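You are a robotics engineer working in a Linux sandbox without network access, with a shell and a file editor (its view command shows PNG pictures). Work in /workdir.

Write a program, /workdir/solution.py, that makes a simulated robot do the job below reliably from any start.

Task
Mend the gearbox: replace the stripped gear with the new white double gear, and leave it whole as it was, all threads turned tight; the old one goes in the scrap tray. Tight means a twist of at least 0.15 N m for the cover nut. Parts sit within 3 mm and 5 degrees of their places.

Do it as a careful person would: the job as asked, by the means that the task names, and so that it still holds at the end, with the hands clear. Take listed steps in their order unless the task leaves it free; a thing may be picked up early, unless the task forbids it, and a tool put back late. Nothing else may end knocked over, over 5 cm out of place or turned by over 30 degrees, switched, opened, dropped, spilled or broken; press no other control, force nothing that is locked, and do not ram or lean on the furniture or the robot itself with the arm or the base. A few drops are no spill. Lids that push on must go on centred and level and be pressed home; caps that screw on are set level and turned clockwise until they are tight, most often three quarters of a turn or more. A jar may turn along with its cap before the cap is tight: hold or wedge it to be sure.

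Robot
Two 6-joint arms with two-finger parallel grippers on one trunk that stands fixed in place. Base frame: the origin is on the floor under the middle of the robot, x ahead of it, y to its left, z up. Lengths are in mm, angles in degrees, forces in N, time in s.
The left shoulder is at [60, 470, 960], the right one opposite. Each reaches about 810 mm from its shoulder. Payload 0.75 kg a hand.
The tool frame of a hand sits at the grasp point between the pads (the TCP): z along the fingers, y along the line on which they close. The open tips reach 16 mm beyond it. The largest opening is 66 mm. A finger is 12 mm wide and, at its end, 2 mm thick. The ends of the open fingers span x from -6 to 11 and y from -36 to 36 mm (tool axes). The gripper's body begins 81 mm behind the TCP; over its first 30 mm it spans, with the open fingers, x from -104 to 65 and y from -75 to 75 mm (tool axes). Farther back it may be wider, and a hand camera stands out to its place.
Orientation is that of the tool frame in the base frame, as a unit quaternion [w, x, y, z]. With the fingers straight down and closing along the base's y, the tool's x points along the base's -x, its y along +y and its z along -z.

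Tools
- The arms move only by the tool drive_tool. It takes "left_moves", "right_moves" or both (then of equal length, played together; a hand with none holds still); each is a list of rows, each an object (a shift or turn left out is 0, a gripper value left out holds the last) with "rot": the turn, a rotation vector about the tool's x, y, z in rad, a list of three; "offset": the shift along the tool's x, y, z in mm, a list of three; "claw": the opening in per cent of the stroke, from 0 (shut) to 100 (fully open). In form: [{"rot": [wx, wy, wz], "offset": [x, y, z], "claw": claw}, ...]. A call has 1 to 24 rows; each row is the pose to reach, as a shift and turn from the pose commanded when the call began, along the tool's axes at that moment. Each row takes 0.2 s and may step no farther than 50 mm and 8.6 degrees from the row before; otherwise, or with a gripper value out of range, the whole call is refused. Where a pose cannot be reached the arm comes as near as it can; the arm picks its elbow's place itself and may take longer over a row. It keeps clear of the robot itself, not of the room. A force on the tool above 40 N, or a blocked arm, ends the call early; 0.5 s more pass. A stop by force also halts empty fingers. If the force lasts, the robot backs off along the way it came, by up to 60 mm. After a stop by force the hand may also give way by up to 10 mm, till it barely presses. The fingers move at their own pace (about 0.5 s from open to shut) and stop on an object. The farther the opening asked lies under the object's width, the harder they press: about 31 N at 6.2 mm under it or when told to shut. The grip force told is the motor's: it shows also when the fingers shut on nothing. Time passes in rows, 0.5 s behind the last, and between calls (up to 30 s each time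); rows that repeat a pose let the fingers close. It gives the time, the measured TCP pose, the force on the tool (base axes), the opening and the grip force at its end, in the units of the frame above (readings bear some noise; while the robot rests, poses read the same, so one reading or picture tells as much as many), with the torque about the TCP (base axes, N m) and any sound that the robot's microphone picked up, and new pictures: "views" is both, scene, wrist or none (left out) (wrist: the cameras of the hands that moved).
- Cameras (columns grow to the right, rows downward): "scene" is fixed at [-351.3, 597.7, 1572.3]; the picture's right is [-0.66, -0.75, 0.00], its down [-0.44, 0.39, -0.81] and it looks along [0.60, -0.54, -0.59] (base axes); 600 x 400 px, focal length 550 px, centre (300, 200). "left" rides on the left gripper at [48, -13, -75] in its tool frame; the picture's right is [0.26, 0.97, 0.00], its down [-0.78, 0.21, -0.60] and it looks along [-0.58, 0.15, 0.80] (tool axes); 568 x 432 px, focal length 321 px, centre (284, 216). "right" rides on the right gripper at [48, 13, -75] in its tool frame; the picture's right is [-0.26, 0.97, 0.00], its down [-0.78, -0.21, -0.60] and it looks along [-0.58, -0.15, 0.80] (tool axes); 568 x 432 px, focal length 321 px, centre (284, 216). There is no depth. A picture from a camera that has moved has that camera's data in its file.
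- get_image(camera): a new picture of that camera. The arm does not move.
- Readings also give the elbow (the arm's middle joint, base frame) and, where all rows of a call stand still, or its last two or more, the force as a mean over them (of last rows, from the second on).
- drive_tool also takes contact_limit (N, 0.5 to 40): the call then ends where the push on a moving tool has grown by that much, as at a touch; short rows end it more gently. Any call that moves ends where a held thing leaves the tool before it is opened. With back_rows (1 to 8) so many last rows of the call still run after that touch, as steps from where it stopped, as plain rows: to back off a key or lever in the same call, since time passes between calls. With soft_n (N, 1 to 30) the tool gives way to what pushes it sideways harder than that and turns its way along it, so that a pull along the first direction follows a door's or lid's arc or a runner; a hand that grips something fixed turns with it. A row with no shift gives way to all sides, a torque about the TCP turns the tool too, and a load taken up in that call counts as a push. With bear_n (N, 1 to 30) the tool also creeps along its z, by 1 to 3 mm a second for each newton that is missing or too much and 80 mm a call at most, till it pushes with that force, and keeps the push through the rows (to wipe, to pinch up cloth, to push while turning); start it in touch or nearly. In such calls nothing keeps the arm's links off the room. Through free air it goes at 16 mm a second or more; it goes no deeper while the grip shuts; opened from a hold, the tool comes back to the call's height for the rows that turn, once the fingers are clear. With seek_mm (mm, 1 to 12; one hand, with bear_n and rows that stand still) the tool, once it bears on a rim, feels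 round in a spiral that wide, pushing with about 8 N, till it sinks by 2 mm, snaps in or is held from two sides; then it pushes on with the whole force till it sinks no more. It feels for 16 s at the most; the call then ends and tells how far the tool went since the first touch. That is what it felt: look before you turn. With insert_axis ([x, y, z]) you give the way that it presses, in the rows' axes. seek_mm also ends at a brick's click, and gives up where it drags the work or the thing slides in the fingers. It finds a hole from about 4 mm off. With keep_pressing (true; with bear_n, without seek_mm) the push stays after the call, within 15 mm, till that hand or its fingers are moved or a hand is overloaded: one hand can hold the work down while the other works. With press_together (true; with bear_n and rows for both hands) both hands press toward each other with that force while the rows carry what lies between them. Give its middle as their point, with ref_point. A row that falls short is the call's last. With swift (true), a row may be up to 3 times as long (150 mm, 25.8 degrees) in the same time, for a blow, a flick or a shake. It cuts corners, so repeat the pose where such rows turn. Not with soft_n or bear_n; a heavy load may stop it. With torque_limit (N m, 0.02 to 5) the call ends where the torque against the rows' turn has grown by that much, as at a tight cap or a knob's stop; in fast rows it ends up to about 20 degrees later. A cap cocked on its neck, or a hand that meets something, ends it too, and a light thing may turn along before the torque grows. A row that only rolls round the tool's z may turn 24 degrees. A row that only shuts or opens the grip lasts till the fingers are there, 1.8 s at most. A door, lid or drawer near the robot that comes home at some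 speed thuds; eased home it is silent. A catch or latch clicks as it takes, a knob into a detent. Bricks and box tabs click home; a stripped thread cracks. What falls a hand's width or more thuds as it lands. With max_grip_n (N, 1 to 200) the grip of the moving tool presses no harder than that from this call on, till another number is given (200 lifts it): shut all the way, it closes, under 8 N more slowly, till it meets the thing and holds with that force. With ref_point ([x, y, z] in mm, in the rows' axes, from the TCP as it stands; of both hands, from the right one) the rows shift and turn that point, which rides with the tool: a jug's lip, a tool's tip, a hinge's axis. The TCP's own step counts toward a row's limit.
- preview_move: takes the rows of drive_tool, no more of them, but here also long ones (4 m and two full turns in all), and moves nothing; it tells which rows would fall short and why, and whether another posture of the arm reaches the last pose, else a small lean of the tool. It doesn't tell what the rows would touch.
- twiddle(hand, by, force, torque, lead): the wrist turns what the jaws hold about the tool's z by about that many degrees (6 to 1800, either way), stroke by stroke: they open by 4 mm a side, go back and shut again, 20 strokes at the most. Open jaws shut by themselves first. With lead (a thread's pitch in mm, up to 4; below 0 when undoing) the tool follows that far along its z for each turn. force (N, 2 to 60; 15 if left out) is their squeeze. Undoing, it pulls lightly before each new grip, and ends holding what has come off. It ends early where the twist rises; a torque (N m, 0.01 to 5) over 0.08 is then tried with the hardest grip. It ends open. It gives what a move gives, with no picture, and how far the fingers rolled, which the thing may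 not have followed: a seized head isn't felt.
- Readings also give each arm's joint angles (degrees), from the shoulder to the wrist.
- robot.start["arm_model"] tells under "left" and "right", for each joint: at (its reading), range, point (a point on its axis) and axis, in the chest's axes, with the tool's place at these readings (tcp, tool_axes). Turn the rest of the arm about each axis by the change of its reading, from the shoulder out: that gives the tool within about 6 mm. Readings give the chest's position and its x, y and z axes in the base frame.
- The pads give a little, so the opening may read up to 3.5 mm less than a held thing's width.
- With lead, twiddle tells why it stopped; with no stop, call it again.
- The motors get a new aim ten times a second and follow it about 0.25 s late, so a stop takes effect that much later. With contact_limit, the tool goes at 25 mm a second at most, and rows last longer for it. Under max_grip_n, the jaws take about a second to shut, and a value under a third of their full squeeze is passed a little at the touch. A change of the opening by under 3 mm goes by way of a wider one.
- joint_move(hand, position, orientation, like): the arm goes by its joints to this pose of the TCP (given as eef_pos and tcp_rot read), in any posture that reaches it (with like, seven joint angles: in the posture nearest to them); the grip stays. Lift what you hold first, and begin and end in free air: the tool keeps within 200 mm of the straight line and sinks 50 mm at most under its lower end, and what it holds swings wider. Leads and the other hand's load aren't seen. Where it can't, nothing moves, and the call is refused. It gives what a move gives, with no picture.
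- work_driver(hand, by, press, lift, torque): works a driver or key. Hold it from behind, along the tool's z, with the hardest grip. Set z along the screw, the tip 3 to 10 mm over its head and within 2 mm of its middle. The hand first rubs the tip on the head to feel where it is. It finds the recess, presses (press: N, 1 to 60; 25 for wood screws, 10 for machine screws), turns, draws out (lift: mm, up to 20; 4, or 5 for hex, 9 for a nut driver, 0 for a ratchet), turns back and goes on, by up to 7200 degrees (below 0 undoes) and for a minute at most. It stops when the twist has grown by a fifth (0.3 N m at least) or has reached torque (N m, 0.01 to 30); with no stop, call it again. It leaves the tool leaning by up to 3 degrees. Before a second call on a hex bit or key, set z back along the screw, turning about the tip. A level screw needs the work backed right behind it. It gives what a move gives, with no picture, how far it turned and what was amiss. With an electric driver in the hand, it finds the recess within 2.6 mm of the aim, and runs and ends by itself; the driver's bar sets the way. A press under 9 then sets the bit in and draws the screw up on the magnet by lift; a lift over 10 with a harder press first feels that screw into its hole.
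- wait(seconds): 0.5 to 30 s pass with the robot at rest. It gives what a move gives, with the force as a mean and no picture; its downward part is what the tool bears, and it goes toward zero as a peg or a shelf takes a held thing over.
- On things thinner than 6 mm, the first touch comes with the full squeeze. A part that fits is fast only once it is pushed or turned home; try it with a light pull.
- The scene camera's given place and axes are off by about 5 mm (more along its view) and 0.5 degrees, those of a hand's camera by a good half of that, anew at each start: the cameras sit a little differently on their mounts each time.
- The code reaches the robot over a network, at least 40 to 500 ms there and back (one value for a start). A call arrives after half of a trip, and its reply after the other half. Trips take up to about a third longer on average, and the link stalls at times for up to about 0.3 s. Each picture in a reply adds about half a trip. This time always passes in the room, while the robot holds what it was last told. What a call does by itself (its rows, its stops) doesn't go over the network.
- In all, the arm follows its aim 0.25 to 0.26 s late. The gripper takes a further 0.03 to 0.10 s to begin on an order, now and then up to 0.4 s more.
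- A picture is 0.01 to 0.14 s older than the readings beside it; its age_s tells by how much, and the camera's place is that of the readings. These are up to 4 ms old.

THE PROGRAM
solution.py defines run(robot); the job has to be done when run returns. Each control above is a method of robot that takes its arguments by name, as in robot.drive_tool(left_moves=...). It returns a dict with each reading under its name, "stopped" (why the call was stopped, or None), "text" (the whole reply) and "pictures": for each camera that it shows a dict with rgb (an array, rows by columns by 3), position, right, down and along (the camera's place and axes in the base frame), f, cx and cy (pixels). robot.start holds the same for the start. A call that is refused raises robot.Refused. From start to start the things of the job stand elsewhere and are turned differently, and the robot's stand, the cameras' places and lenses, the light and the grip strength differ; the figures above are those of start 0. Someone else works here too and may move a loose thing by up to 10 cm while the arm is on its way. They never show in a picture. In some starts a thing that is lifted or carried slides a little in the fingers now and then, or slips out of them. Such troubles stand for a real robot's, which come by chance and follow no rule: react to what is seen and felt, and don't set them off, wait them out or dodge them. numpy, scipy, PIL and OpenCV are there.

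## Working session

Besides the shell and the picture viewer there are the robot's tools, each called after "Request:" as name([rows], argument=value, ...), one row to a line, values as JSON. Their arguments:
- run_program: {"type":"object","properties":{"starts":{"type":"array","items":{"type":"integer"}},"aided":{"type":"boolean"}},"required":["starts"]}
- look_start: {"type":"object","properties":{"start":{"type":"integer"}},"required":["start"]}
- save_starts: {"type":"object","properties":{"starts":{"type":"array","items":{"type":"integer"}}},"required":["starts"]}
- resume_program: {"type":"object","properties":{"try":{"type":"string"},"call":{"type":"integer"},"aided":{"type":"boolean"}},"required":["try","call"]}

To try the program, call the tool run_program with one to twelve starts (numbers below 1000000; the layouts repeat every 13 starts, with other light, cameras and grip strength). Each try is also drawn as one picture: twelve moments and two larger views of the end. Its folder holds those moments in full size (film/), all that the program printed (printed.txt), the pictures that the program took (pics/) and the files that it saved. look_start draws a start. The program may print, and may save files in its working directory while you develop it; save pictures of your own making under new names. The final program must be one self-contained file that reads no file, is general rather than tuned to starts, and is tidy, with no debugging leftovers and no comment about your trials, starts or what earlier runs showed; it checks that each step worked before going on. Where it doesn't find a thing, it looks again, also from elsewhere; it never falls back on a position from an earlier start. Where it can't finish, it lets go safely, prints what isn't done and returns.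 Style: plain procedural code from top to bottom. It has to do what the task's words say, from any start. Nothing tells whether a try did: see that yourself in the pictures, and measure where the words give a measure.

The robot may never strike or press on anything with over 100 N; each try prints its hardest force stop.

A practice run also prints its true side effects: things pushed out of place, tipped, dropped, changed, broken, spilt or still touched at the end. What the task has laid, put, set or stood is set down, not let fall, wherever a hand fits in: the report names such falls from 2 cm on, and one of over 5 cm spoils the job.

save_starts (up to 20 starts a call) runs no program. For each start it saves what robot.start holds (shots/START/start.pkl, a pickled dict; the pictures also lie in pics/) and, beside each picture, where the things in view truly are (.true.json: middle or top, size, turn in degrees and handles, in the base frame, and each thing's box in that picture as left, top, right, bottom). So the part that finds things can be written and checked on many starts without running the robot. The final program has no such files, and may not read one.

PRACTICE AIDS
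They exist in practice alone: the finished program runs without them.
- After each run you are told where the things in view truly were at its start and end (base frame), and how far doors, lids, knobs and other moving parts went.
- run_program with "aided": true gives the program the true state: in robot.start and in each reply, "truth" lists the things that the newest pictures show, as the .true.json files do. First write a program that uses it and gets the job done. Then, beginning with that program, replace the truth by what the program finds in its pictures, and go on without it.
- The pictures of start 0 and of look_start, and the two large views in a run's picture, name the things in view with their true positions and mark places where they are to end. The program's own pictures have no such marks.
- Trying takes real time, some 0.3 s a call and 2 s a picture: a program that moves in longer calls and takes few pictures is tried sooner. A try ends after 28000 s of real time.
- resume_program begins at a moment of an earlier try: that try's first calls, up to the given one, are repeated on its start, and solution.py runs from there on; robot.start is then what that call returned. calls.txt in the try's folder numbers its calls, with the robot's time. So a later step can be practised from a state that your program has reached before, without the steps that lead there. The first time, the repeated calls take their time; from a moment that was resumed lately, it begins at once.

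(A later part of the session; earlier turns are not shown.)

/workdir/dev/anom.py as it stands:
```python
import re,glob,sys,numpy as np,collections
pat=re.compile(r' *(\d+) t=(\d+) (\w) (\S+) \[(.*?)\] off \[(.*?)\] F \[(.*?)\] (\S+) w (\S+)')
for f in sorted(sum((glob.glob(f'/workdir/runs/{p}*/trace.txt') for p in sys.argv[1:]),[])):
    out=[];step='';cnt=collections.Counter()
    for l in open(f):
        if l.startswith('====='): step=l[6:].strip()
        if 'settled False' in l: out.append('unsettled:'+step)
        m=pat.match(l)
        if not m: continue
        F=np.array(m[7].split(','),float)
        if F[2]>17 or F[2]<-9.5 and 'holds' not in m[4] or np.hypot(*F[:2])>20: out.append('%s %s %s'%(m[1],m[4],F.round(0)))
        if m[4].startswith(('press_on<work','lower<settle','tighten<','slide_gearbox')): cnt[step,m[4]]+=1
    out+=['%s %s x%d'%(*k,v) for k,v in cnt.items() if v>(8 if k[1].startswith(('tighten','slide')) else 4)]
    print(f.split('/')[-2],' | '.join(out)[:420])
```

Request:
run_program(starts=[115,116,117,118,119,120,121,122,123,124,125,126], aided=true)

```text
start 115: the program ran to its end; ended at 868 s after 555 calls; force stops 0; side effects: none; picture: runs/031_start115/film.png
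truly, at the start (base frame, mm): gearbox frame middle [439.0, -57.0, 769.0], turned -121.0 degrees; pinion middle [462.0, -19.0, 772.0], turned -121.0 degrees; white double gear middle [574.0, -123.0, 737.0], turned 71.0 degrees; blue gear middle [423.0, -84.0, 789.0], turned -121.0 degrees; gearbox cover middle [439.0, -57.0, 806.0], turned -121.0 degrees; cover nut middle [478.0, 9.0, 817.0], turned -121.0 degrees; cover nut middle [401.0, -122.0, 817.0], turned -121.0 degrees; stripped gear middle [443.0, -52.0, 783.0], turned -121.0 degrees; scrap tray top [591.0, 72.0, 724.0], turned -144.0 degrees; insulated screwdriver middle [468.0, -301.0, 726.0], turned 135.0 degrees
truly, at the end (base frame, mm): gearbox frame middle [434.0, -55.0, 769.0], turned -121.0 degrees; pinion middle [457.0, -17.0, 772.0], turned -128.0 degrees; white double gear middle [437.0, -50.0, 783.0], turned 20.0 degrees; blue gear middle [418.0, -82.0, 789.0], turned 175.0 degrees; gearbox cover middle [434.0, -55.0, 806.0], turned -121.0 degrees; cover nut middle [473.0, 10.0, 817.0], turned 132.0 degrees; cover nut middle [395.0, -120.0, 817.0], turned 150.0 degrees; stripped gear middle [591.0, 72.0, 741.0], turned -90.0 degrees; scrap tray top [591.0, 72.0, 724.0], turned -144.0 degrees; circuit board middle [375.0, -431.0, 726.0], turned -130.0 degrees; cross screwdriver middle [424.0, -537.0, 735.0], turned -131.0 degrees; short link middle [493.0, -339.0, 728.0], turned -155.0 degrees; insulated screwdriver middle [468.0, -301.0, 726.0], turned 135.0 degrees; pen middle [424.0, -608.0, 725.0], turned -123.0 degrees; iron cord middle [299.0, -665.0, 726.0]; solder dispenser middle [502.0, -594.0, 729.0], turned 145.0 degrees
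truly, parts that move: printed wheel turns from 0 (shut) to 360 (open) degrees: 0 at the start, 0 to 0 on the way, 0 at the end; space bar slides from 0 (shut) to 2 (open) mm: -0 at the start, -0 to -0 on the way, -0 at the end; enter key slides from 0 (shut) to 2 (open) mm: -0 at the start, -0 to -0 on the way, -0 at the end

start 116: the program ran to its end; ended at 776 s after 525 calls; force stops 0; side effects: none; picture: runs/031_start116/film.png
truly, at the start (base frame, mm): gearbox frame middle [379.0, 59.0, 769.0], turned -65.0 degrees; pinion middle [361.0, 99.0, 772.0], turned -65.0 degrees; white double gear middle [333.0, -137.0, 737.0], turned -110.0 degrees; blue gear middle [393.0, 30.0, 789.0], turned -65.0 degrees; gearbox cover middle [379.0, 59.0, 806.0], turned -65.0 degrees; cover nut middle [347.0, 128.0, 817.0], turned -65.0 degrees; cover nut middle [411.0, -10.0, 817.0], turned -65.0 degrees; stripped gear middle [378.0, 65.0, 783.0], turned -65.0 degrees; scrap tray top [380.0, 242.0, 724.0], turned -72.0 degrees; scrap tray middle [380.0, 242.0, 734.0], turned -72.0 degrees; test probe middle [554.0, 290.0, 726.0], turned -90.0 degrees; printed wheel middle [572.0, 398.0, 760.0], turned to 0.0 degrees (shut 0.0, open 360.0); insulated screwdriver middle [544.0, -83.0, 726.0], turned 180.0 degrees; long link middle [597.0, 80.0, 728.0], turned -82.0 degrees; USB cable middle [662.0, 321.0, 735.0]; red meter lead middle [640.0, 135.0, 726.0]
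truly, at the end (base frame, mm): gearbox frame middle [365.0, 58.0, 769.0], turned -71.0 degrees; pinion middle [351.0, 99.0, 772.0], turned -71.0 degrees; white double gear middle [363.0, 63.0, 783.0], turned -125.0 degrees; blue gear middle [376.0, 27.0, 789.0], turned -4.0 degrees; gearbox cover middle [366.0, 58.0, 806.0], turned -71.0 degrees; cover nut middle [341.0, 130.0, 817.0], turned -57.0 degrees; cover nut middle [390.0, -14.0, 817.0], turned -150.0 degrees; stripped gear middle [387.0, 237.0, 741.0], turned -53.0 degrees; scrap tray top [380.0, 242.0, 724.0], turned -72.0 degrees; scrap tray middle [380.0, 242.0, 734.0], turned -72.0 degrees; test probe middle [554.0, 290.0, 726.0], turned -90.0 degrees; circuit board middle [570.0, -240.0, 726.0], turned -85.0 degrees
truly, parts that move: printed wheel turns from 0 (shut) to 360 (open) degrees: 0 at the start, 0 to 0 on the way, 0 at the end; speed knob turns from 0 (shut) to 270 (open) degrees: 0 at the start, 0 to 0 on the way, 0 at the end; space bar slides from 0 (shut) to 2 (open) mm: -0 at the start, -0 to -0 on the way, -0 at the end; direction switch turns from -25 (shut) to 25 (open) degrees: -0 at the start, -0 to -0 on the way, -0 at the end; meter dial turns from 0 (shut) to 270 (open) degrees: 0 at the start, 0 to 0 on the way, 0 at the end
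Once more: the gearbox is not where it was

start 117: the program ran to its end; ended at 776 s after 524 calls; force stops 0; side effects: none; picture: runs/031_start117/film.png
truly, at the start (base frame, mm): gearbox frame middle [447.0, 52.0, 769.0], turned -106.0 degrees; pinion middle [459.0, 95.0, 772.0], turned -106.0 degrees; white double gear middle [389.0, -131.0, 737.0], turned 9.0 degrees; blue gear middle [439.0, 22.0, 789.0], turned -106.0 degrees; gearbox cover middle [447.0, 52.0, 806.0], turned -106.0 degrees; cover nut middle [468.0, 125.0, 817.0], turned -106.0 degrees; cover nut middle [427.0, -21.0, 817.0], turned -106.0 degrees; stripped gear middle [450.0, 58.0, 783.0], turned -106.0 degrees; scrap tray top [472.0, 218.0, 724.0], turned -92.0 degrees; scrap tray middle [472.0, 218.0, 734.0], turned -92.0 degrees; insulated screwdriver middle [594.0, -133.0, 726.0], turned 180.0 degrees; test probe middle [604.0, 240.0, 726.0], turned -90.0 degrees; printed wheel middle [622.0, 348.0, 760.0], turned to 0.0 degrees (shut 0.0, open 360.0); short link middle [639.0, -141.0, 728.0], turned -110.0 degrees; long link middle [647.0, 30.0, 728.0], turned -82.0 degrees; circuit board middle [620.0, -290.0, 726.0], turned -85.0 degrees
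truly, at the end (base frame, mm): gearbox frame middle [437.0, 49.0, 769.0], turned -111.0 degrees; pinion middle [453.0, 90.0, 772.0], turned -107.0 degrees; white double gear middle [440.0, 55.0, 783.0], turned -17.0 degrees; blue gear middle [426.0, 19.0, 789.0], turned -71.0 degrees; gearbox cover middle [438.0, 49.0, 806.0], turned -111.0 degrees; cover nut middle [465.0, 120.0, 817.0], turned -117.0 degrees; cover nut middle [410.0, -22.0, 817.0], turned 151.0 degrees; stripped gear middle [466.0, 224.0, 741.0], turned -88.0 degrees; scrap tray top [472.0, 218.0, 724.0], turned -92.0 degrees; scrap tray middle [472.0, 218.0, 734.0], turned -92.0 degrees; printed wheel middle [622.0, 348.0, 760.0], turned to 0.0 degrees (shut 0.0, open 360.0); motor test rig middle [622.0, 420.0, 751.0], turned -90.0 degrees
truly, parts that move: printed wheel turns from 0 (shut) to 360 (open) degrees: 0 at the start, 0 to 0 on the way, 0 at the end; speed knob turns from 0 (shut) to 270 (open) degrees: 0 at the start, 0 to 0 on the way, 0 at the end; space bar slides from 0 (shut) to 2 (open) mm: -0 at the start, -0 to -0 on the way, -0 at the end; direction switch turns from -25 (shut) to 25 (open) degrees: -0 at the start, -0 to -0 on the way, -0 at the end; meter dial turns from 0 (shut) to 270 (open) degrees: 0 at the start, 0 to 0 on the way, 0 at the end

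start 118: the program ran to its end; ended at 843 s after 491 calls; force stops 0; side effects: none; picture: runs/031_start118/film.png
truly, at the start (base frame, mm): gearbox frame middle [338.0, 27.0, 769.0], turned -68.0 degrees; pinion middle [321.0, 68.0, 772.0], turned -68.0 degrees; white double gear middle [353.0, -154.0, 737.0], turned -25.0 degrees; blue gear middle [350.0, -3.0, 789.0], turned -68.0 degrees; gearbox cover middle [338.0, 27.0, 806.0], turned -68.0 degrees; cover nut middle [309.0, 97.0, 817.0], turned -68.0 degrees; cover nut middle [366.0, -44.0, 817.0], turned -68.0 degrees; stripped gear middle [336.0, 33.0, 783.0], turned -68.0 degrees; scrap tray top [402.0, 241.0, 724.0], turned -83.0 degrees; printed wheel middle [522.0, 348.0, 760.0], turned to 0.0 degrees (shut 0.0, open 360.0); scrap tray middle [402.0, 241.0, 734.0], turned -83.0 degrees; test probe middle [504.0, 240.0, 726.0], turned -90.0 degrees; USB cable middle [612.0, 271.0, 735.0]; motor test rig middle [522.0, 420.0, 751.0], turned -90.0 degrees; USB plug middle [598.0, 402.0, 752.0], turned -96.0 degrees; wire connector middle [730.0, 370.0, 881.0], turned -102.0 degrees
truly, at the end (base frame, mm): gearbox frame middle [337.0, 34.0, 769.0], turned -69.0 degrees; pinion middle [322.0, 75.0, 772.0], turned -102.0 degrees; white double gear middle [335.0, 39.0, 783.0], turned -41.0 degrees; blue gear middle [348.0, 4.0, 789.0], turned -122.0 degrees; gearbox cover middle [337.0, 33.0, 806.0], turned -69.0 degrees; cover nut middle [310.0, 105.0, 817.0], turned -80.0 degrees; cover nut middle [364.0, -38.0, 817.0], turned -140.0 degrees; stripped gear middle [401.0, 243.0, 741.0], turned -44.0 degrees; scrap tray top [402.0, 241.0, 724.0], turned -83.0 degrees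; scrap tray middle [402.0, 241.0, 734.0], turned -83.0 degrees; speed knob middle [509.0, 482.0, 752.0], turned to 0.0 degrees (shut 0.0, open 270.0); printed wheel middle [522.0, 348.0, 760.0], turned to 0.0 degrees (shut 0.0, open 360.0); motor test rig middle [522.0, 420.0, 751.0], turned -90.0 degrees; circuit board middle [520.0, -290.0, 726.0], turned -85.0 degrees; test probe middle [504.0, 240.0, 726.0], turned -90.0 degrees; USB plug middle [598.0, 402.0, 752.0], turned -96.0 degrees
truly, parts that move: printed wheel turns from 0 (shut) to 360 (open) degrees: 0 at the start, 0 to 0 on the way, 0 at the end; speed knob turns from 0 (shut) to 270 (open) degrees: 0 at the start, 0 to 0 on the way, 0 at the end; direction switch turns from -25 (shut) to 25 (open) degrees: -0 at the start, -0 to -0 on the way, -0 at the end

start 119: the program ran to its end; ended at 790 s after 554 calls; force stops 0; side effects: none; picture: runs/031_start119/film.png
truly, at the start (base frame, mm): gearbox frame middle [440.0, 39.0, 769.0], turned -104.0 degrees; pinion middle [451.0, 82.0, 772.0], turned -104.0 degrees; white double gear middle [397.0, -133.0, 737.0], turned -80.0 degrees; blue gear middle [432.0, 8.0, 789.0], turned -104.0 degrees; gearbox cover middle [440.0, 39.0, 806.0], turned -104.0 degrees; cover nut middle [459.0, 113.0, 817.0], turned -104.0 degrees; cover nut middle [421.0, -34.0, 817.0], turned -104.0 degrees; stripped gear middle [442.0, 45.0, 783.0], turned -104.0 degrees; scrap tray top [490.0, 225.0, 724.0], turned -117.0 degrees; insulated screwdriver middle [594.0, -133.0, 726.0], turned 180.0 degrees; scrap tray middle [490.0, 225.0, 734.0], turned -117.0 degrees; short link middle [639.0, -141.0, 728.0], turned -110.0 degrees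; circuit board middle [620.0, -290.0, 726.0], turned -85.0 degrees; long link middle [647.0, 30.0, 728.0], turned -82.0 degrees
truly, at the end (base frame, mm): gearbox frame middle [426.0, 39.0, 769.0], turned -111.0 degrees; pinion middle [442.0, 80.0, 772.0], turned -120.0 degrees; white double gear middle [428.0, 45.0, 783.0], turned -66.0 degrees; blue gear middle [414.0, 10.0, 789.0], turned -76.0 degrees; gearbox cover middle [426.0, 40.0, 806.0], turned -111.0 degrees; cover nut middle [453.0, 110.0, 817.0], turned -121.0 degrees; cover nut middle [398.0, -32.0, 817.0], turned 158.0 degrees; stripped gear middle [488.0, 230.0, 741.0], turned -85.0 degrees; scrap tray top [490.0, 225.0, 724.0], turned -117.0 degrees; scrap tray middle [490.0, 225.0, 734.0], turned -117.0 degrees; printed wheel middle [622.0, 348.0, 760.0], turned to 0.0 degrees (shut 0.0, open 360.0)
truly, parts that move: speed knob turns from 0 (shut) to 270 (open) degrees: 0 at the start, 0 to 0 on the way, 0 at the end; printed wheel turns from 0 (shut) to 360 (open) degrees: 0 at the start, 0 to 0 on the way, 0 at the end; space bar slides from 0 (shut) to 2 (open) mm: -0 at the start, -0 to -0 on the way, -0 at the end; direction switch turns from -25 (shut) to 25 (open) degrees: -0 at the start, -0 to -0 on the way, -0 at the end

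start 120: the program ran to its end; ended at 721 s after 521 calls; force stops 0; side effects: none; picture: runs/031_start120/film.png
truly, at the start (base frame, mm): gearbox frame middle [434.0, -48.0, 769.0], turned -88.0 degrees; pinion middle [432.0, -4.0, 772.0], turned -88.0 degrees; white double gear middle [311.0, -82.0, 737.0], turned -177.0 degrees; blue gear middle [435.0, -80.0, 789.0], turned -88.0 degrees; gearbox cover middle [434.0, -48.0, 806.0], turned -88.0 degrees; cover nut middle [431.0, 28.0, 817.0], turned -88.0 degrees; cover nut middle [436.0, -124.0, 817.0], turned -88.0 degrees; stripped gear middle [435.0, -42.0, 783.0], turned -88.0 degrees; scrap tray top [321.0, 159.0, 724.0], turned -89.0 degrees; scrap tray middle [321.0, 159.0, 734.0], turned -89.0 degrees; insulated screwdriver middle [494.0, -233.0, 726.0], turned 180.0 degrees; short link middle [539.0, -241.0, 728.0], turned -110.0 degrees; test probe middle [504.0, 140.0, 726.0], turned -90.0 degrees; circuit board middle [520.0, -390.0, 726.0], turned -85.0 degrees; printed wheel middle [522.0, 248.0, 760.0], turned to 0.0 degrees (shut 0.0, open 360.0); long link middle [547.0, -70.0, 728.0], turned -82.0 degrees
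truly, at the end (base frame, mm): gearbox frame middle [435.0, -50.0, 769.0], turned -85.0 degrees; pinion middle [431.0, -6.0, 772.0], turned -62.0 degrees; white double gear middle [434.0, -44.0, 783.0], turned 126.0 degrees; blue gear middle [438.0, -82.0, 789.0], turned -126.0 degrees; gearbox cover middle [435.0, -49.0, 806.0], turned -85.0 degrees; cover nut middle [428.0, 26.0, 817.0], turned -72.0 degrees; cover nut middle [442.0, -125.0, 817.0], turned -167.0 degrees; stripped gear middle [324.0, 160.0, 741.0], turned -81.0 degrees; scrap tray top [321.0, 159.0, 724.0], turned -89.0 degrees; scrap tray middle [321.0, 159.0, 734.0], turned -89.0 degrees; circuit board middle [520.0, -390.0, 726.0], turned -85.0 degrees; insulated screwdriver middle [494.0, -233.0, 726.0], turned 180.0 degrees; short link middle [539.0, -241.0, 728.0], turned -110.0 degrees; cross screwdriver middle [630.0, -430.0, 735.0], turned -86.0 degrees; test probe middle [504.0, 140.0, 726.0], turned -90.0 degrees
truly, parts that move: printed wheel turns from 0 (shut) to 360 (open) degrees: 0 at the start, 0 to 0 on the way, 0 at the end; speed knob turns from 0 (shut) to 270 (open) degrees: 0 at the start, 0 to 0 on the way, 0 at the end; space bar slides from 0 (shut) to 2 (open) mm: -0 at the start, -0 to -0 on the way, -0 at the end; direction switch turns from -25 (shut) to 25 (open) degrees: -0 at the start, -0 to -0 on the way, -0 at the end; enter key slides from 0 (shut) to 2 (open) mm: -0 at the start, -0 to -0 on the way, -0 at the end; meter dial turns from 0 (shut) to 270 (open) degrees: 0 at the start, 0 to 0 on the way, 0 at the end

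start 121: the program ran to its end; ended at 674 s after 477 calls; force stops 0; side effects: none; picture: runs/031_start121/film.png
truly, at the start (base frame, mm): gearbox frame middle [313.0, 184.0, 769.0], turned -108.0 degrees; pinion middle [327.0, 225.0, 772.0], turned -108.0 degrees; white double gear middle [291.0, -39.0, 737.0], turned 156.0 degrees; blue gear middle [303.0, 153.0, 789.0], turned -108.0 degrees; gearbox cover middle [313.0, 184.0, 806.0], turned -108.0 degrees; cover nut middle [337.0, 256.0, 817.0], turned -108.0 degrees; cover nut middle [290.0, 111.0, 817.0], turned -108.0 degrees; stripped gear middle [316.0, 189.0, 783.0], turned -108.0 degrees; scrap tray top [342.0, 367.0, 724.0], turned -80.0 degrees; insulated screwdriver middle [444.0, 17.0, 726.0], turned 180.0 degrees; short link middle [489.0, 9.0, 728.0], turned -110.0 degrees; scrap tray middle [342.0, 367.0, 734.0], turned -80.0 degrees; circuit board middle [470.0, -140.0, 726.0], turned -85.0 degrees; long link middle [497.0, 180.0, 728.0], turned -82.0 degrees; printed wheel middle [472.0, 498.0, 760.0], turned to 0.0 degrees (shut 0.0, open 360.0); test probe middle [454.0, 390.0, 726.0], turned -90.0 degrees
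truly, at the end (base frame, mm): gearbox frame middle [308.0, 183.0, 769.0], turned -107.0 degrees; pinion middle [321.0, 225.0, 772.0], turned -130.0 degrees; white double gear middle [310.0, 189.0, 783.0], turned -139.0 degrees; blue gear middle [299.0, 152.0, 789.0], turned -77.0 degrees; gearbox cover middle [308.0, 184.0, 806.0], turned -107.0 degrees; cover nut middle [330.0, 256.0, 817.0], turned -127.0 degrees; cover nut middle [286.0, 110.0, 817.0], turned -122.0 degrees; stripped gear middle [341.0, 374.0, 741.0], turned -78.0 degrees; scrap tray top [342.0, 367.0, 724.0], turned -80.0 degrees; scrap tray middle [342.0, 367.0, 734.0], turned -80.0 degrees; printed wheel middle [472.0, 498.0, 760.0], turned to 0.0 degrees (shut 0.0, open 360.0); test probe middle [454.0, 390.0, 726.0], turned -90.0 degrees; motor test rig middle [472.0, 570.0, 751.0], turned -90.0 degrees; USB cable middle [563.0, 421.0, 735.0]; long link middle [497.0, 180.0, 728.0], turned -82.0 degrees; circuit board middle [470.0, -140.0, 726.0], turned -85.0 degrees
truly, parts that move: printed wheel turns from 0 (shut) to 360 (open) degrees: 0 at the start, 0 to 0 on the way, 0 at the end; spray button slides from 0 (shut) to 6 (open) mm: -0 at the start, -0 to -0 on the way, -0 at the end; speed knob turns from 0 (shut) to 270 (open) degrees: 0 at the start, 0 to 0 on the way, 0 at the end; space bar slides from 0 (shut) to 2 (open) mm: -0 at the start, -0 to -0 on the way, -0 at the end; direction switch turns from -25 (shut) to 25 (open) degrees: -0 at the start, -0 to -0 on the way, -0 at the end; enter key slides from 0 (shut) to 2 (open) mm: -0 at the start, -0 to -0 on the way, -0 at the end
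Once more: the cover is not where it was

start 122: the program ran to its end; ended at 843 s after 499 calls; force stops 0; side effects: none; picture: runs/031_start122/film.png
truly, at the start (base frame, mm): gearbox frame middle [411.0, 13.0, 769.0], turned -109.0 degrees; pinion middle [425.0, 54.0, 772.0], turned -109.0 degrees; white double gear middle [399.0, -136.0, 737.0], turned -167.0 degrees; blue gear middle [400.0, -18.0, 789.0], turned -109.0 degrees; gearbox cover middle [411.0, 13.0, 806.0], turned -109.0 degrees; cover nut middle [435.0, 85.0, 817.0], turned -109.0 degrees; cover nut middle [386.0, -59.0, 817.0], turned -109.0 degrees; stripped gear middle [414.0, 18.0, 783.0], turned -109.0 degrees; scrap tray top [464.0, 198.0, 724.0], turned -92.0 degrees; insulated screwdriver middle [544.0, -183.0, 726.0], turned 180.0 degrees; short link middle [589.0, -191.0, 728.0], turned -110.0 degrees; circuit board middle [570.0, -340.0, 726.0], turned -85.0 degrees; long link middle [597.0, -20.0, 728.0], turned -82.0 degrees; red meter lead middle [640.0, 35.0, 726.0]; scrap tray middle [464.0, 198.0, 734.0], turned -92.0 degrees; cross screwdriver middle [680.0, -380.0, 735.0], turned -86.0 degrees
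truly, at the end (base frame, mm): gearbox frame middle [398.0, 14.0, 769.0], turned -117.0 degrees; pinion middle [418.0, 53.0, 772.0], turned -105.0 degrees; white double gear middle [400.0, 20.0, 783.0], turned 154.0 degrees; blue gear middle [383.0, -14.0, 789.0], turned -173.0 degrees; gearbox cover middle [397.0, 14.0, 806.0], turned -117.0 degrees; cover nut middle [432.0, 82.0, 817.0], turned -128.0 degrees; cover nut middle [363.0, -54.0, 817.0], turned 132.0 degrees; stripped gear middle [452.0, 201.0, 741.0], turned -92.0 degrees; scrap tray top [464.0, 198.0, 724.0], turned -92.0 degrees; scrap tray middle [464.0, 198.0, 734.0], turned -92.0 degrees; motor test rig middle [572.0, 370.0, 751.0], turned -90.0 degrees; printed wheel middle [572.0, 298.0, 760.0], turned to 0.0 degrees (shut 0.0, open 360.0); circuit board middle [570.0, -340.0, 726.0], turned -85.0 degrees
truly, parts that move: printed wheel turns from 0 (shut) to 360 (open) degrees: 0 at the start, 0 to 0 on the way, 0 at the end; speed knob turns from 0 (shut) to 270 (open) degrees: 0 at the start, 0 to 0 on the way, 0 at the end; direction switch turns from -25 (shut) to 25 (open) degrees: -0 at the start, -0 to -0 on the way, -0 at the end; enter key slides from 0 (shut) to 2 (open) mm: -0 at the start, -0 to -0 on the way, -0 at the end
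Once more: the blue gear is not where it was

start 123: the program ran to its end; ended at 694 s after 492 calls; force stops 0; side effects: none; picture: runs/031_start123/film.png
truly, at the start (base frame, mm): gearbox frame middle [390.0, 20.0, 769.0], turned -84.0 degrees; pinion middle [385.0, 63.0, 772.0], turned -84.0 degrees; white double gear middle [319.0, -145.0, 737.0], turned 126.0 degrees; blue gear middle [393.0, -12.0, 789.0], turned -84.0 degrees; gearbox cover middle [390.0, 20.0, 806.0], turned -84.0 degrees; cover nut middle [381.0, 95.0, 817.0], turned -84.0 degrees; cover nut middle [398.0, -56.0, 817.0], turned -84.0 degrees; stripped gear middle [390.0, 26.0, 783.0], turned -84.0 degrees; scrap tray top [379.0, 215.0, 724.0], turned -77.0 degrees; insulated screwdriver middle [494.0, -133.0, 726.0], turned 180.0 degrees; scrap tray middle [379.0, 215.0, 734.0], turned -77.0 degrees; short link middle [539.0, -141.0, 728.0], turned -110.0 degrees; test probe middle [504.0, 240.0, 726.0], turned -90.0 degrees; printed wheel middle [522.0, 348.0, 760.0], turned to 0.0 degrees (shut 0.0, open 360.0); circuit board middle [520.0, -290.0, 726.0], turned -85.0 degrees; long link middle [547.0, 30.0, 728.0], turned -82.0 degrees
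truly, at the end (base frame, mm): gearbox frame middle [388.0, 25.0, 769.0], turned -85.0 degrees; pinion middle [385.0, 69.0, 772.0], turned -86.0 degrees; white double gear middle [388.0, 31.0, 783.0], turned 108.0 degrees; blue gear middle [391.0, -7.0, 789.0], turned -133.0 degrees; gearbox cover middle [388.0, 25.0, 806.0], turned -85.0 degrees; cover nut middle [382.0, 100.0, 817.0], turned -102.0 degrees; cover nut middle [394.0, -51.0, 817.0], turned 176.0 degrees; stripped gear middle [382.0, 221.0, 741.0], turned -67.0 degrees; scrap tray top [384.0, 217.0, 724.0], turned -77.0 degrees; scrap tray middle [384.0, 217.0, 734.0], turned -77.0 degrees; printed wheel middle [522.0, 348.0, 760.0], turned to 0.0 degrees (shut 0.0, open 360.0); speed knob middle [509.0, 482.0, 752.0], turned to 0.0 degrees (shut 0.0, open 270.0); motor test rig middle [522.0, 420.0, 751.0], turned -90.0 degrees; circuit board middle [520.0, -290.0, 726.0], turned -85.0 degrees; test probe middle [504.0, 240.0, 726.0], turned -90.0 degrees; USB plug middle [598.0, 402.0, 752.0], turned -96.0 degrees
truly, parts that move: printed wheel turns from 0 (shut) to 360 (open) degrees: 0 at the start, 0 to 0 on the way, 0 at the end; speed knob turns from 0 (shut) to 270 (open) degrees: 0 at the start, 0 to 0 on the way, 0 at the end; space bar slides from 0 (shut) to 2 (open) mm: -0 at the start, -0 to -0 on the way, -0 at the end; direction switch turns from -25 (shut) to 25 (open) degrees: -0 at the start, -0 to -0 on the way, -0 at the end

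start 124: the program ran to its end; ended at 944 s after 554 calls; force stops 0; side effects: none; picture: runs/031_start124/film.png
truly, at the start (base frame, mm): gearbox frame middle [465.0, -133.0, 769.0], turned -129.0 degrees; pinion middle [492.0, -99.0, 772.0], turned -129.0 degrees; white double gear middle [325.0, -222.0, 737.0], turned -180.0 degrees; blue gear middle [444.0, -158.0, 789.0], turned -129.0 degrees; gearbox cover middle [465.0, -133.0, 806.0], turned -129.0 degrees; cover nut middle [513.0, -74.0, 817.0], turned -129.0 degrees; cover nut middle [416.0, -192.0, 817.0], turned -129.0 degrees; stripped gear middle [469.0, -129.0, 783.0], turned -129.0 degrees; scrap tray top [583.0, 58.0, 724.0], turned -158.0 degrees; insulated screwdriver middle [432.0, -337.0, 726.0], turned 135.0 degrees; short link middle [458.0, -375.0, 728.0], turned -155.0 degrees; circuit board middle [339.0, -467.0, 726.0], turned -130.0 degrees; long link middle [585.0, -260.0, 728.0], turned -127.0 degrees; cross screwdriver middle [389.0, -573.0, 735.0], turned -131.0 degrees
truly, at the end (base frame, mm): gearbox frame middle [460.0, -134.0, 769.0], turned -130.0 degrees; pinion middle [488.0, -100.0, 772.0], turned -144.0 degrees; white double gear middle [464.0, -130.0, 783.0], turned 125.0 degrees; blue gear middle [440.0, -159.0, 789.0], turned 169.0 degrees; gearbox cover middle [460.0, -134.0, 806.0], turned -130.0 degrees; cover nut middle [509.0, -76.0, 817.0], turned 114.0 degrees; cover nut middle [411.0, -193.0, 817.0], turned 128.0 degrees; stripped gear middle [586.0, 74.0, 741.0], turned -104.0 degrees; scrap tray top [582.0, 58.0, 724.0], turned -158.0 degrees; circuit board middle [339.0, -467.0, 726.0], turned -130.0 degrees; short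 link middle [458.0, -375.0, 728.0], turned -155.0 degrees; cross screwdriver middle [389.0, -573.0, 735.0], turned -131.0 degrees; insulated screwdriver middle [432.0, -337.0, 726.0], turned 135.0 degrees; pen middle [389.0, -643.0, 725.0], turned -123.0 degrees; solder dispenser middle [467.0, -629.0, 729.0], turned 145.0 degrees; iron cord middle [264.0, -700.0, 726.0]
truly, parts that move: printed wheel turns from 0 (shut) to 360 (open) degrees: 0 at the start, 0 to 0 on the way, 0 at the end; enter key slides from 0 (shut) to 2 (open) mm: -0 at the start, -0 to -0 on the way, -0 at the end; direction switch turns from -25 (shut) to 25 (open) degrees: -0 at the start, -0 to -0 on the way, -0 at the end; speed knob turns from 0 (shut) to 270 (open) degrees: 0 at the start, 0 to 0 on the way, 0 at the end
Once more: the right nut is not where it was

start 125: the program ran to its end; ended at 805 s after 569 calls; force stops 0; side effects: none; picture: runs/031_start125/film.png
truly, at the start (base frame, mm): gearbox frame middle [428.0, -34.0, 769.0], turned -72.0 degrees; pinion middle [415.0, 8.0, 772.0], turned -72.0 degrees; white double gear middle [348.0, -195.0, 737.0], turned -46.0 degrees; blue gear middle [438.0, -65.0, 789.0], turned -72.0 degrees; gearbox cover middle [428.0, -34.0, 806.0], turned -72.0 degrees; cover nut middle [405.0, 38.0, 817.0], turned -72.0 degrees; cover nut middle [452.0, -107.0, 817.0], turned -72.0 degrees; stripped gear middle [428.0, -28.0, 783.0], turned -72.0 degrees; scrap tray top [403.0, 216.0, 724.0], turned -94.0 degrees; insulated screwdriver middle [544.0, -183.0, 726.0], turned 180.0 degrees; short link middle [589.0, -191.0, 728.0], turned -110.0 degrees; circuit board middle [570.0, -340.0, 726.0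], turned -85.0 degrees; scrap tray middle [403.0, 216.0, 734.0], turned -94.0 degrees; long link middle [597.0, -20.0, 728.0], turned -82.0 degrees
truly, at the end (base frame, mm): gearbox frame middle [423.0, -35.0, 769.0], turned -74.0 degrees; pinion middle [410.0, 7.0, 772.0], turned -66.0 degrees; white double gear middle [421.0, -30.0, 783.0], turned -65.0 degrees; blue gear middle [431.0, -66.0, 789.0], turned -92.0 degrees; gearbox cover middle [423.0, -35.0, 806.0], turned -74.0 degrees; cover nut middle [401.0, 37.0, 817.0], turned -71.0 degrees; stripped gear middle [410.0, 218.0, 741.0], turned -52.0 degrees; scrap tray top [405.0, 219.0, 724.0], turned -95.0 degrees; scrap tray middle [405.0, 219.0, 734.0], turned -95.0 degrees; motor test rig middle [572.0, 370.0, 751.0], turned -90.0 degrees; printed wheel middle [572.0, 298.0, 760.0], turned to 0.0 degrees (shut 0.0, open 360.0); circuit board middle [570.0, -340.0, 726.0], turned -85.0 degrees
truly, parts that move: printed wheel turns from 0 (shut) to 360 (open) degrees: 0 at the start, 0 to 0 on the way, 0 at the end; space bar slides from 0 (shut) to 2 (open) mm: -0 at the start, -0 to -0 on the way, -0 at the end; speed knob turns from 0 (shut) to 270 (open) degrees: 0 at the start, 0 to 0 on the way, 0 at the end; solder wire slides from 0 (shut) to 45 (open) mm: 0 at the start, 0 to 0 on the way, 0 at the end; direction switch turns from -25 (shut) to 25 (open) degrees: -0 at the start, -0 to -0 on the way, -0 at the end; spray button slides from 0 (shut) to 6 (open) mm: -0 at the start, -0 to -0 on the way, -0 at the end
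Once more: the cover slipped out of the hand

start 126: the program ran to its end; ended at 729 s after 499 calls; force stops 0; side effects: none; picture: runs/031_start126/film.png
truly, at the start (base frame, mm): gearbox frame middle [391.0, 83.0, 769.0], turned -85.0 degrees; pinion middle [387.0, 127.0, 772.0], turned -85.0 degrees; white double gear middle [502.0, -66.0, 737.0], turned 22.0 degrees; blue gear middle [393.0, 51.0, 789.0], turned -85.0 degrees; gearbox cover middle [391.0, 83.0, 806.0], turned -85.0 degrees; cover nut middle [385.0, 159.0, 817.0], turned -85.0 degrees; cover nut middle [397.0, 7.0, 817.0], turned -85.0 degrees; stripped gear middle [391.0, 89.0, 783.0], turned -85.0 degrees; scrap tray top [518.0, 169.0, 724.0], turned 176.0 degrees; scrap tray middle [518.0, 169.0, 734.0], turned 176.0 degrees; printed wheel middle [622.0, 348.0, 760.0], turned to 0.0 degrees (shut 0.0, open 360.0); test probe middle [604.0, 240.0, 726.0], turned -90.0 degrees; motor test rig middle [622.0, 420.0, 751.0], turned -90.0 degrees
truly, at the end (base frame, mm): gearbox frame middle [370.0, 86.0, 769.0], turned -90.0 degrees; pinion middle [371.0, 130.0, 772.0], turned -142.0 degrees; white double gear middle [370.0, 92.0, 783.0], turned 57.0 degrees; blue gear middle [370.0, 54.0, 789.0], turned -47.0 degrees; gearbox cover middle [371.0, 87.0, 806.0], turned -91.0 degrees; cover nut middle [371.0, 162.0, 817.0], turned -100.0 degrees; cover nut middle [370.0, 10.0, 817.0], turned -73.0 degrees; stripped gear middle [518.0, 166.0, 741.0], turned -73.0 degrees; scrap tray top [518.0, 169.0, 724.0], turned 176.0 degrees; scrap tray middle [518.0, 169.0, 734.0], turned 176.0 degrees
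truly, parts that move: printed wheel turns from 0 (shut) to 360 (open) degrees: 0 at the start, 0 to 0 on the way, 0 at the end; speed knob turns from 0 (shut) to 270 (open) degrees: 0 at the start, 0 to 0 on the way, 0 at the end; direction switch turns from -25 (shut) to 25 (open) degrees: -0 at the start, -0 to -0 on the way, -0 at the end; meter dial turns from 0 (shut) to 270 (open) degrees: 0 at the start, 0 to 0 on the way, 0 at the end
```

```bash
cd /workdir; ls runs | tail -15; python dev/anom.py 031 2>&1 | tail -60
```

```text
029_start113
029_start114
030_start113
031_start115
031_start116
031_start117
031_start118
031_start119
031_start120
031_start121
031_start122
031_start123
031_start124
031_start125
031_start126
031_start115 remove left nut lower<settle x5
031_start116 refit right nut lower<settle x5
031_start117 
031_start118 
031_start119 refit white gear lower<settle x5 | refit right nut lower<settle x5 | refit left nut lower<settle x5
031_start120 refit left nut lower<settle x5
031_start121 415 relax<let_go [  1.  -2. -11.]
031_start122 
031_start123 refit blue gear press_on<work_home x5
031_start124 464 press_on<start_thread [-18. -17.  10.] | 465 press<start_thread [-16. -16.   9.] | remove left nut lower<settle x7
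031_start125 refit white gear press_on<work_home x5 | refit left nut lower<settle x5
031_start126 52 unscrew<take_off [-3.  2. 17.]
```

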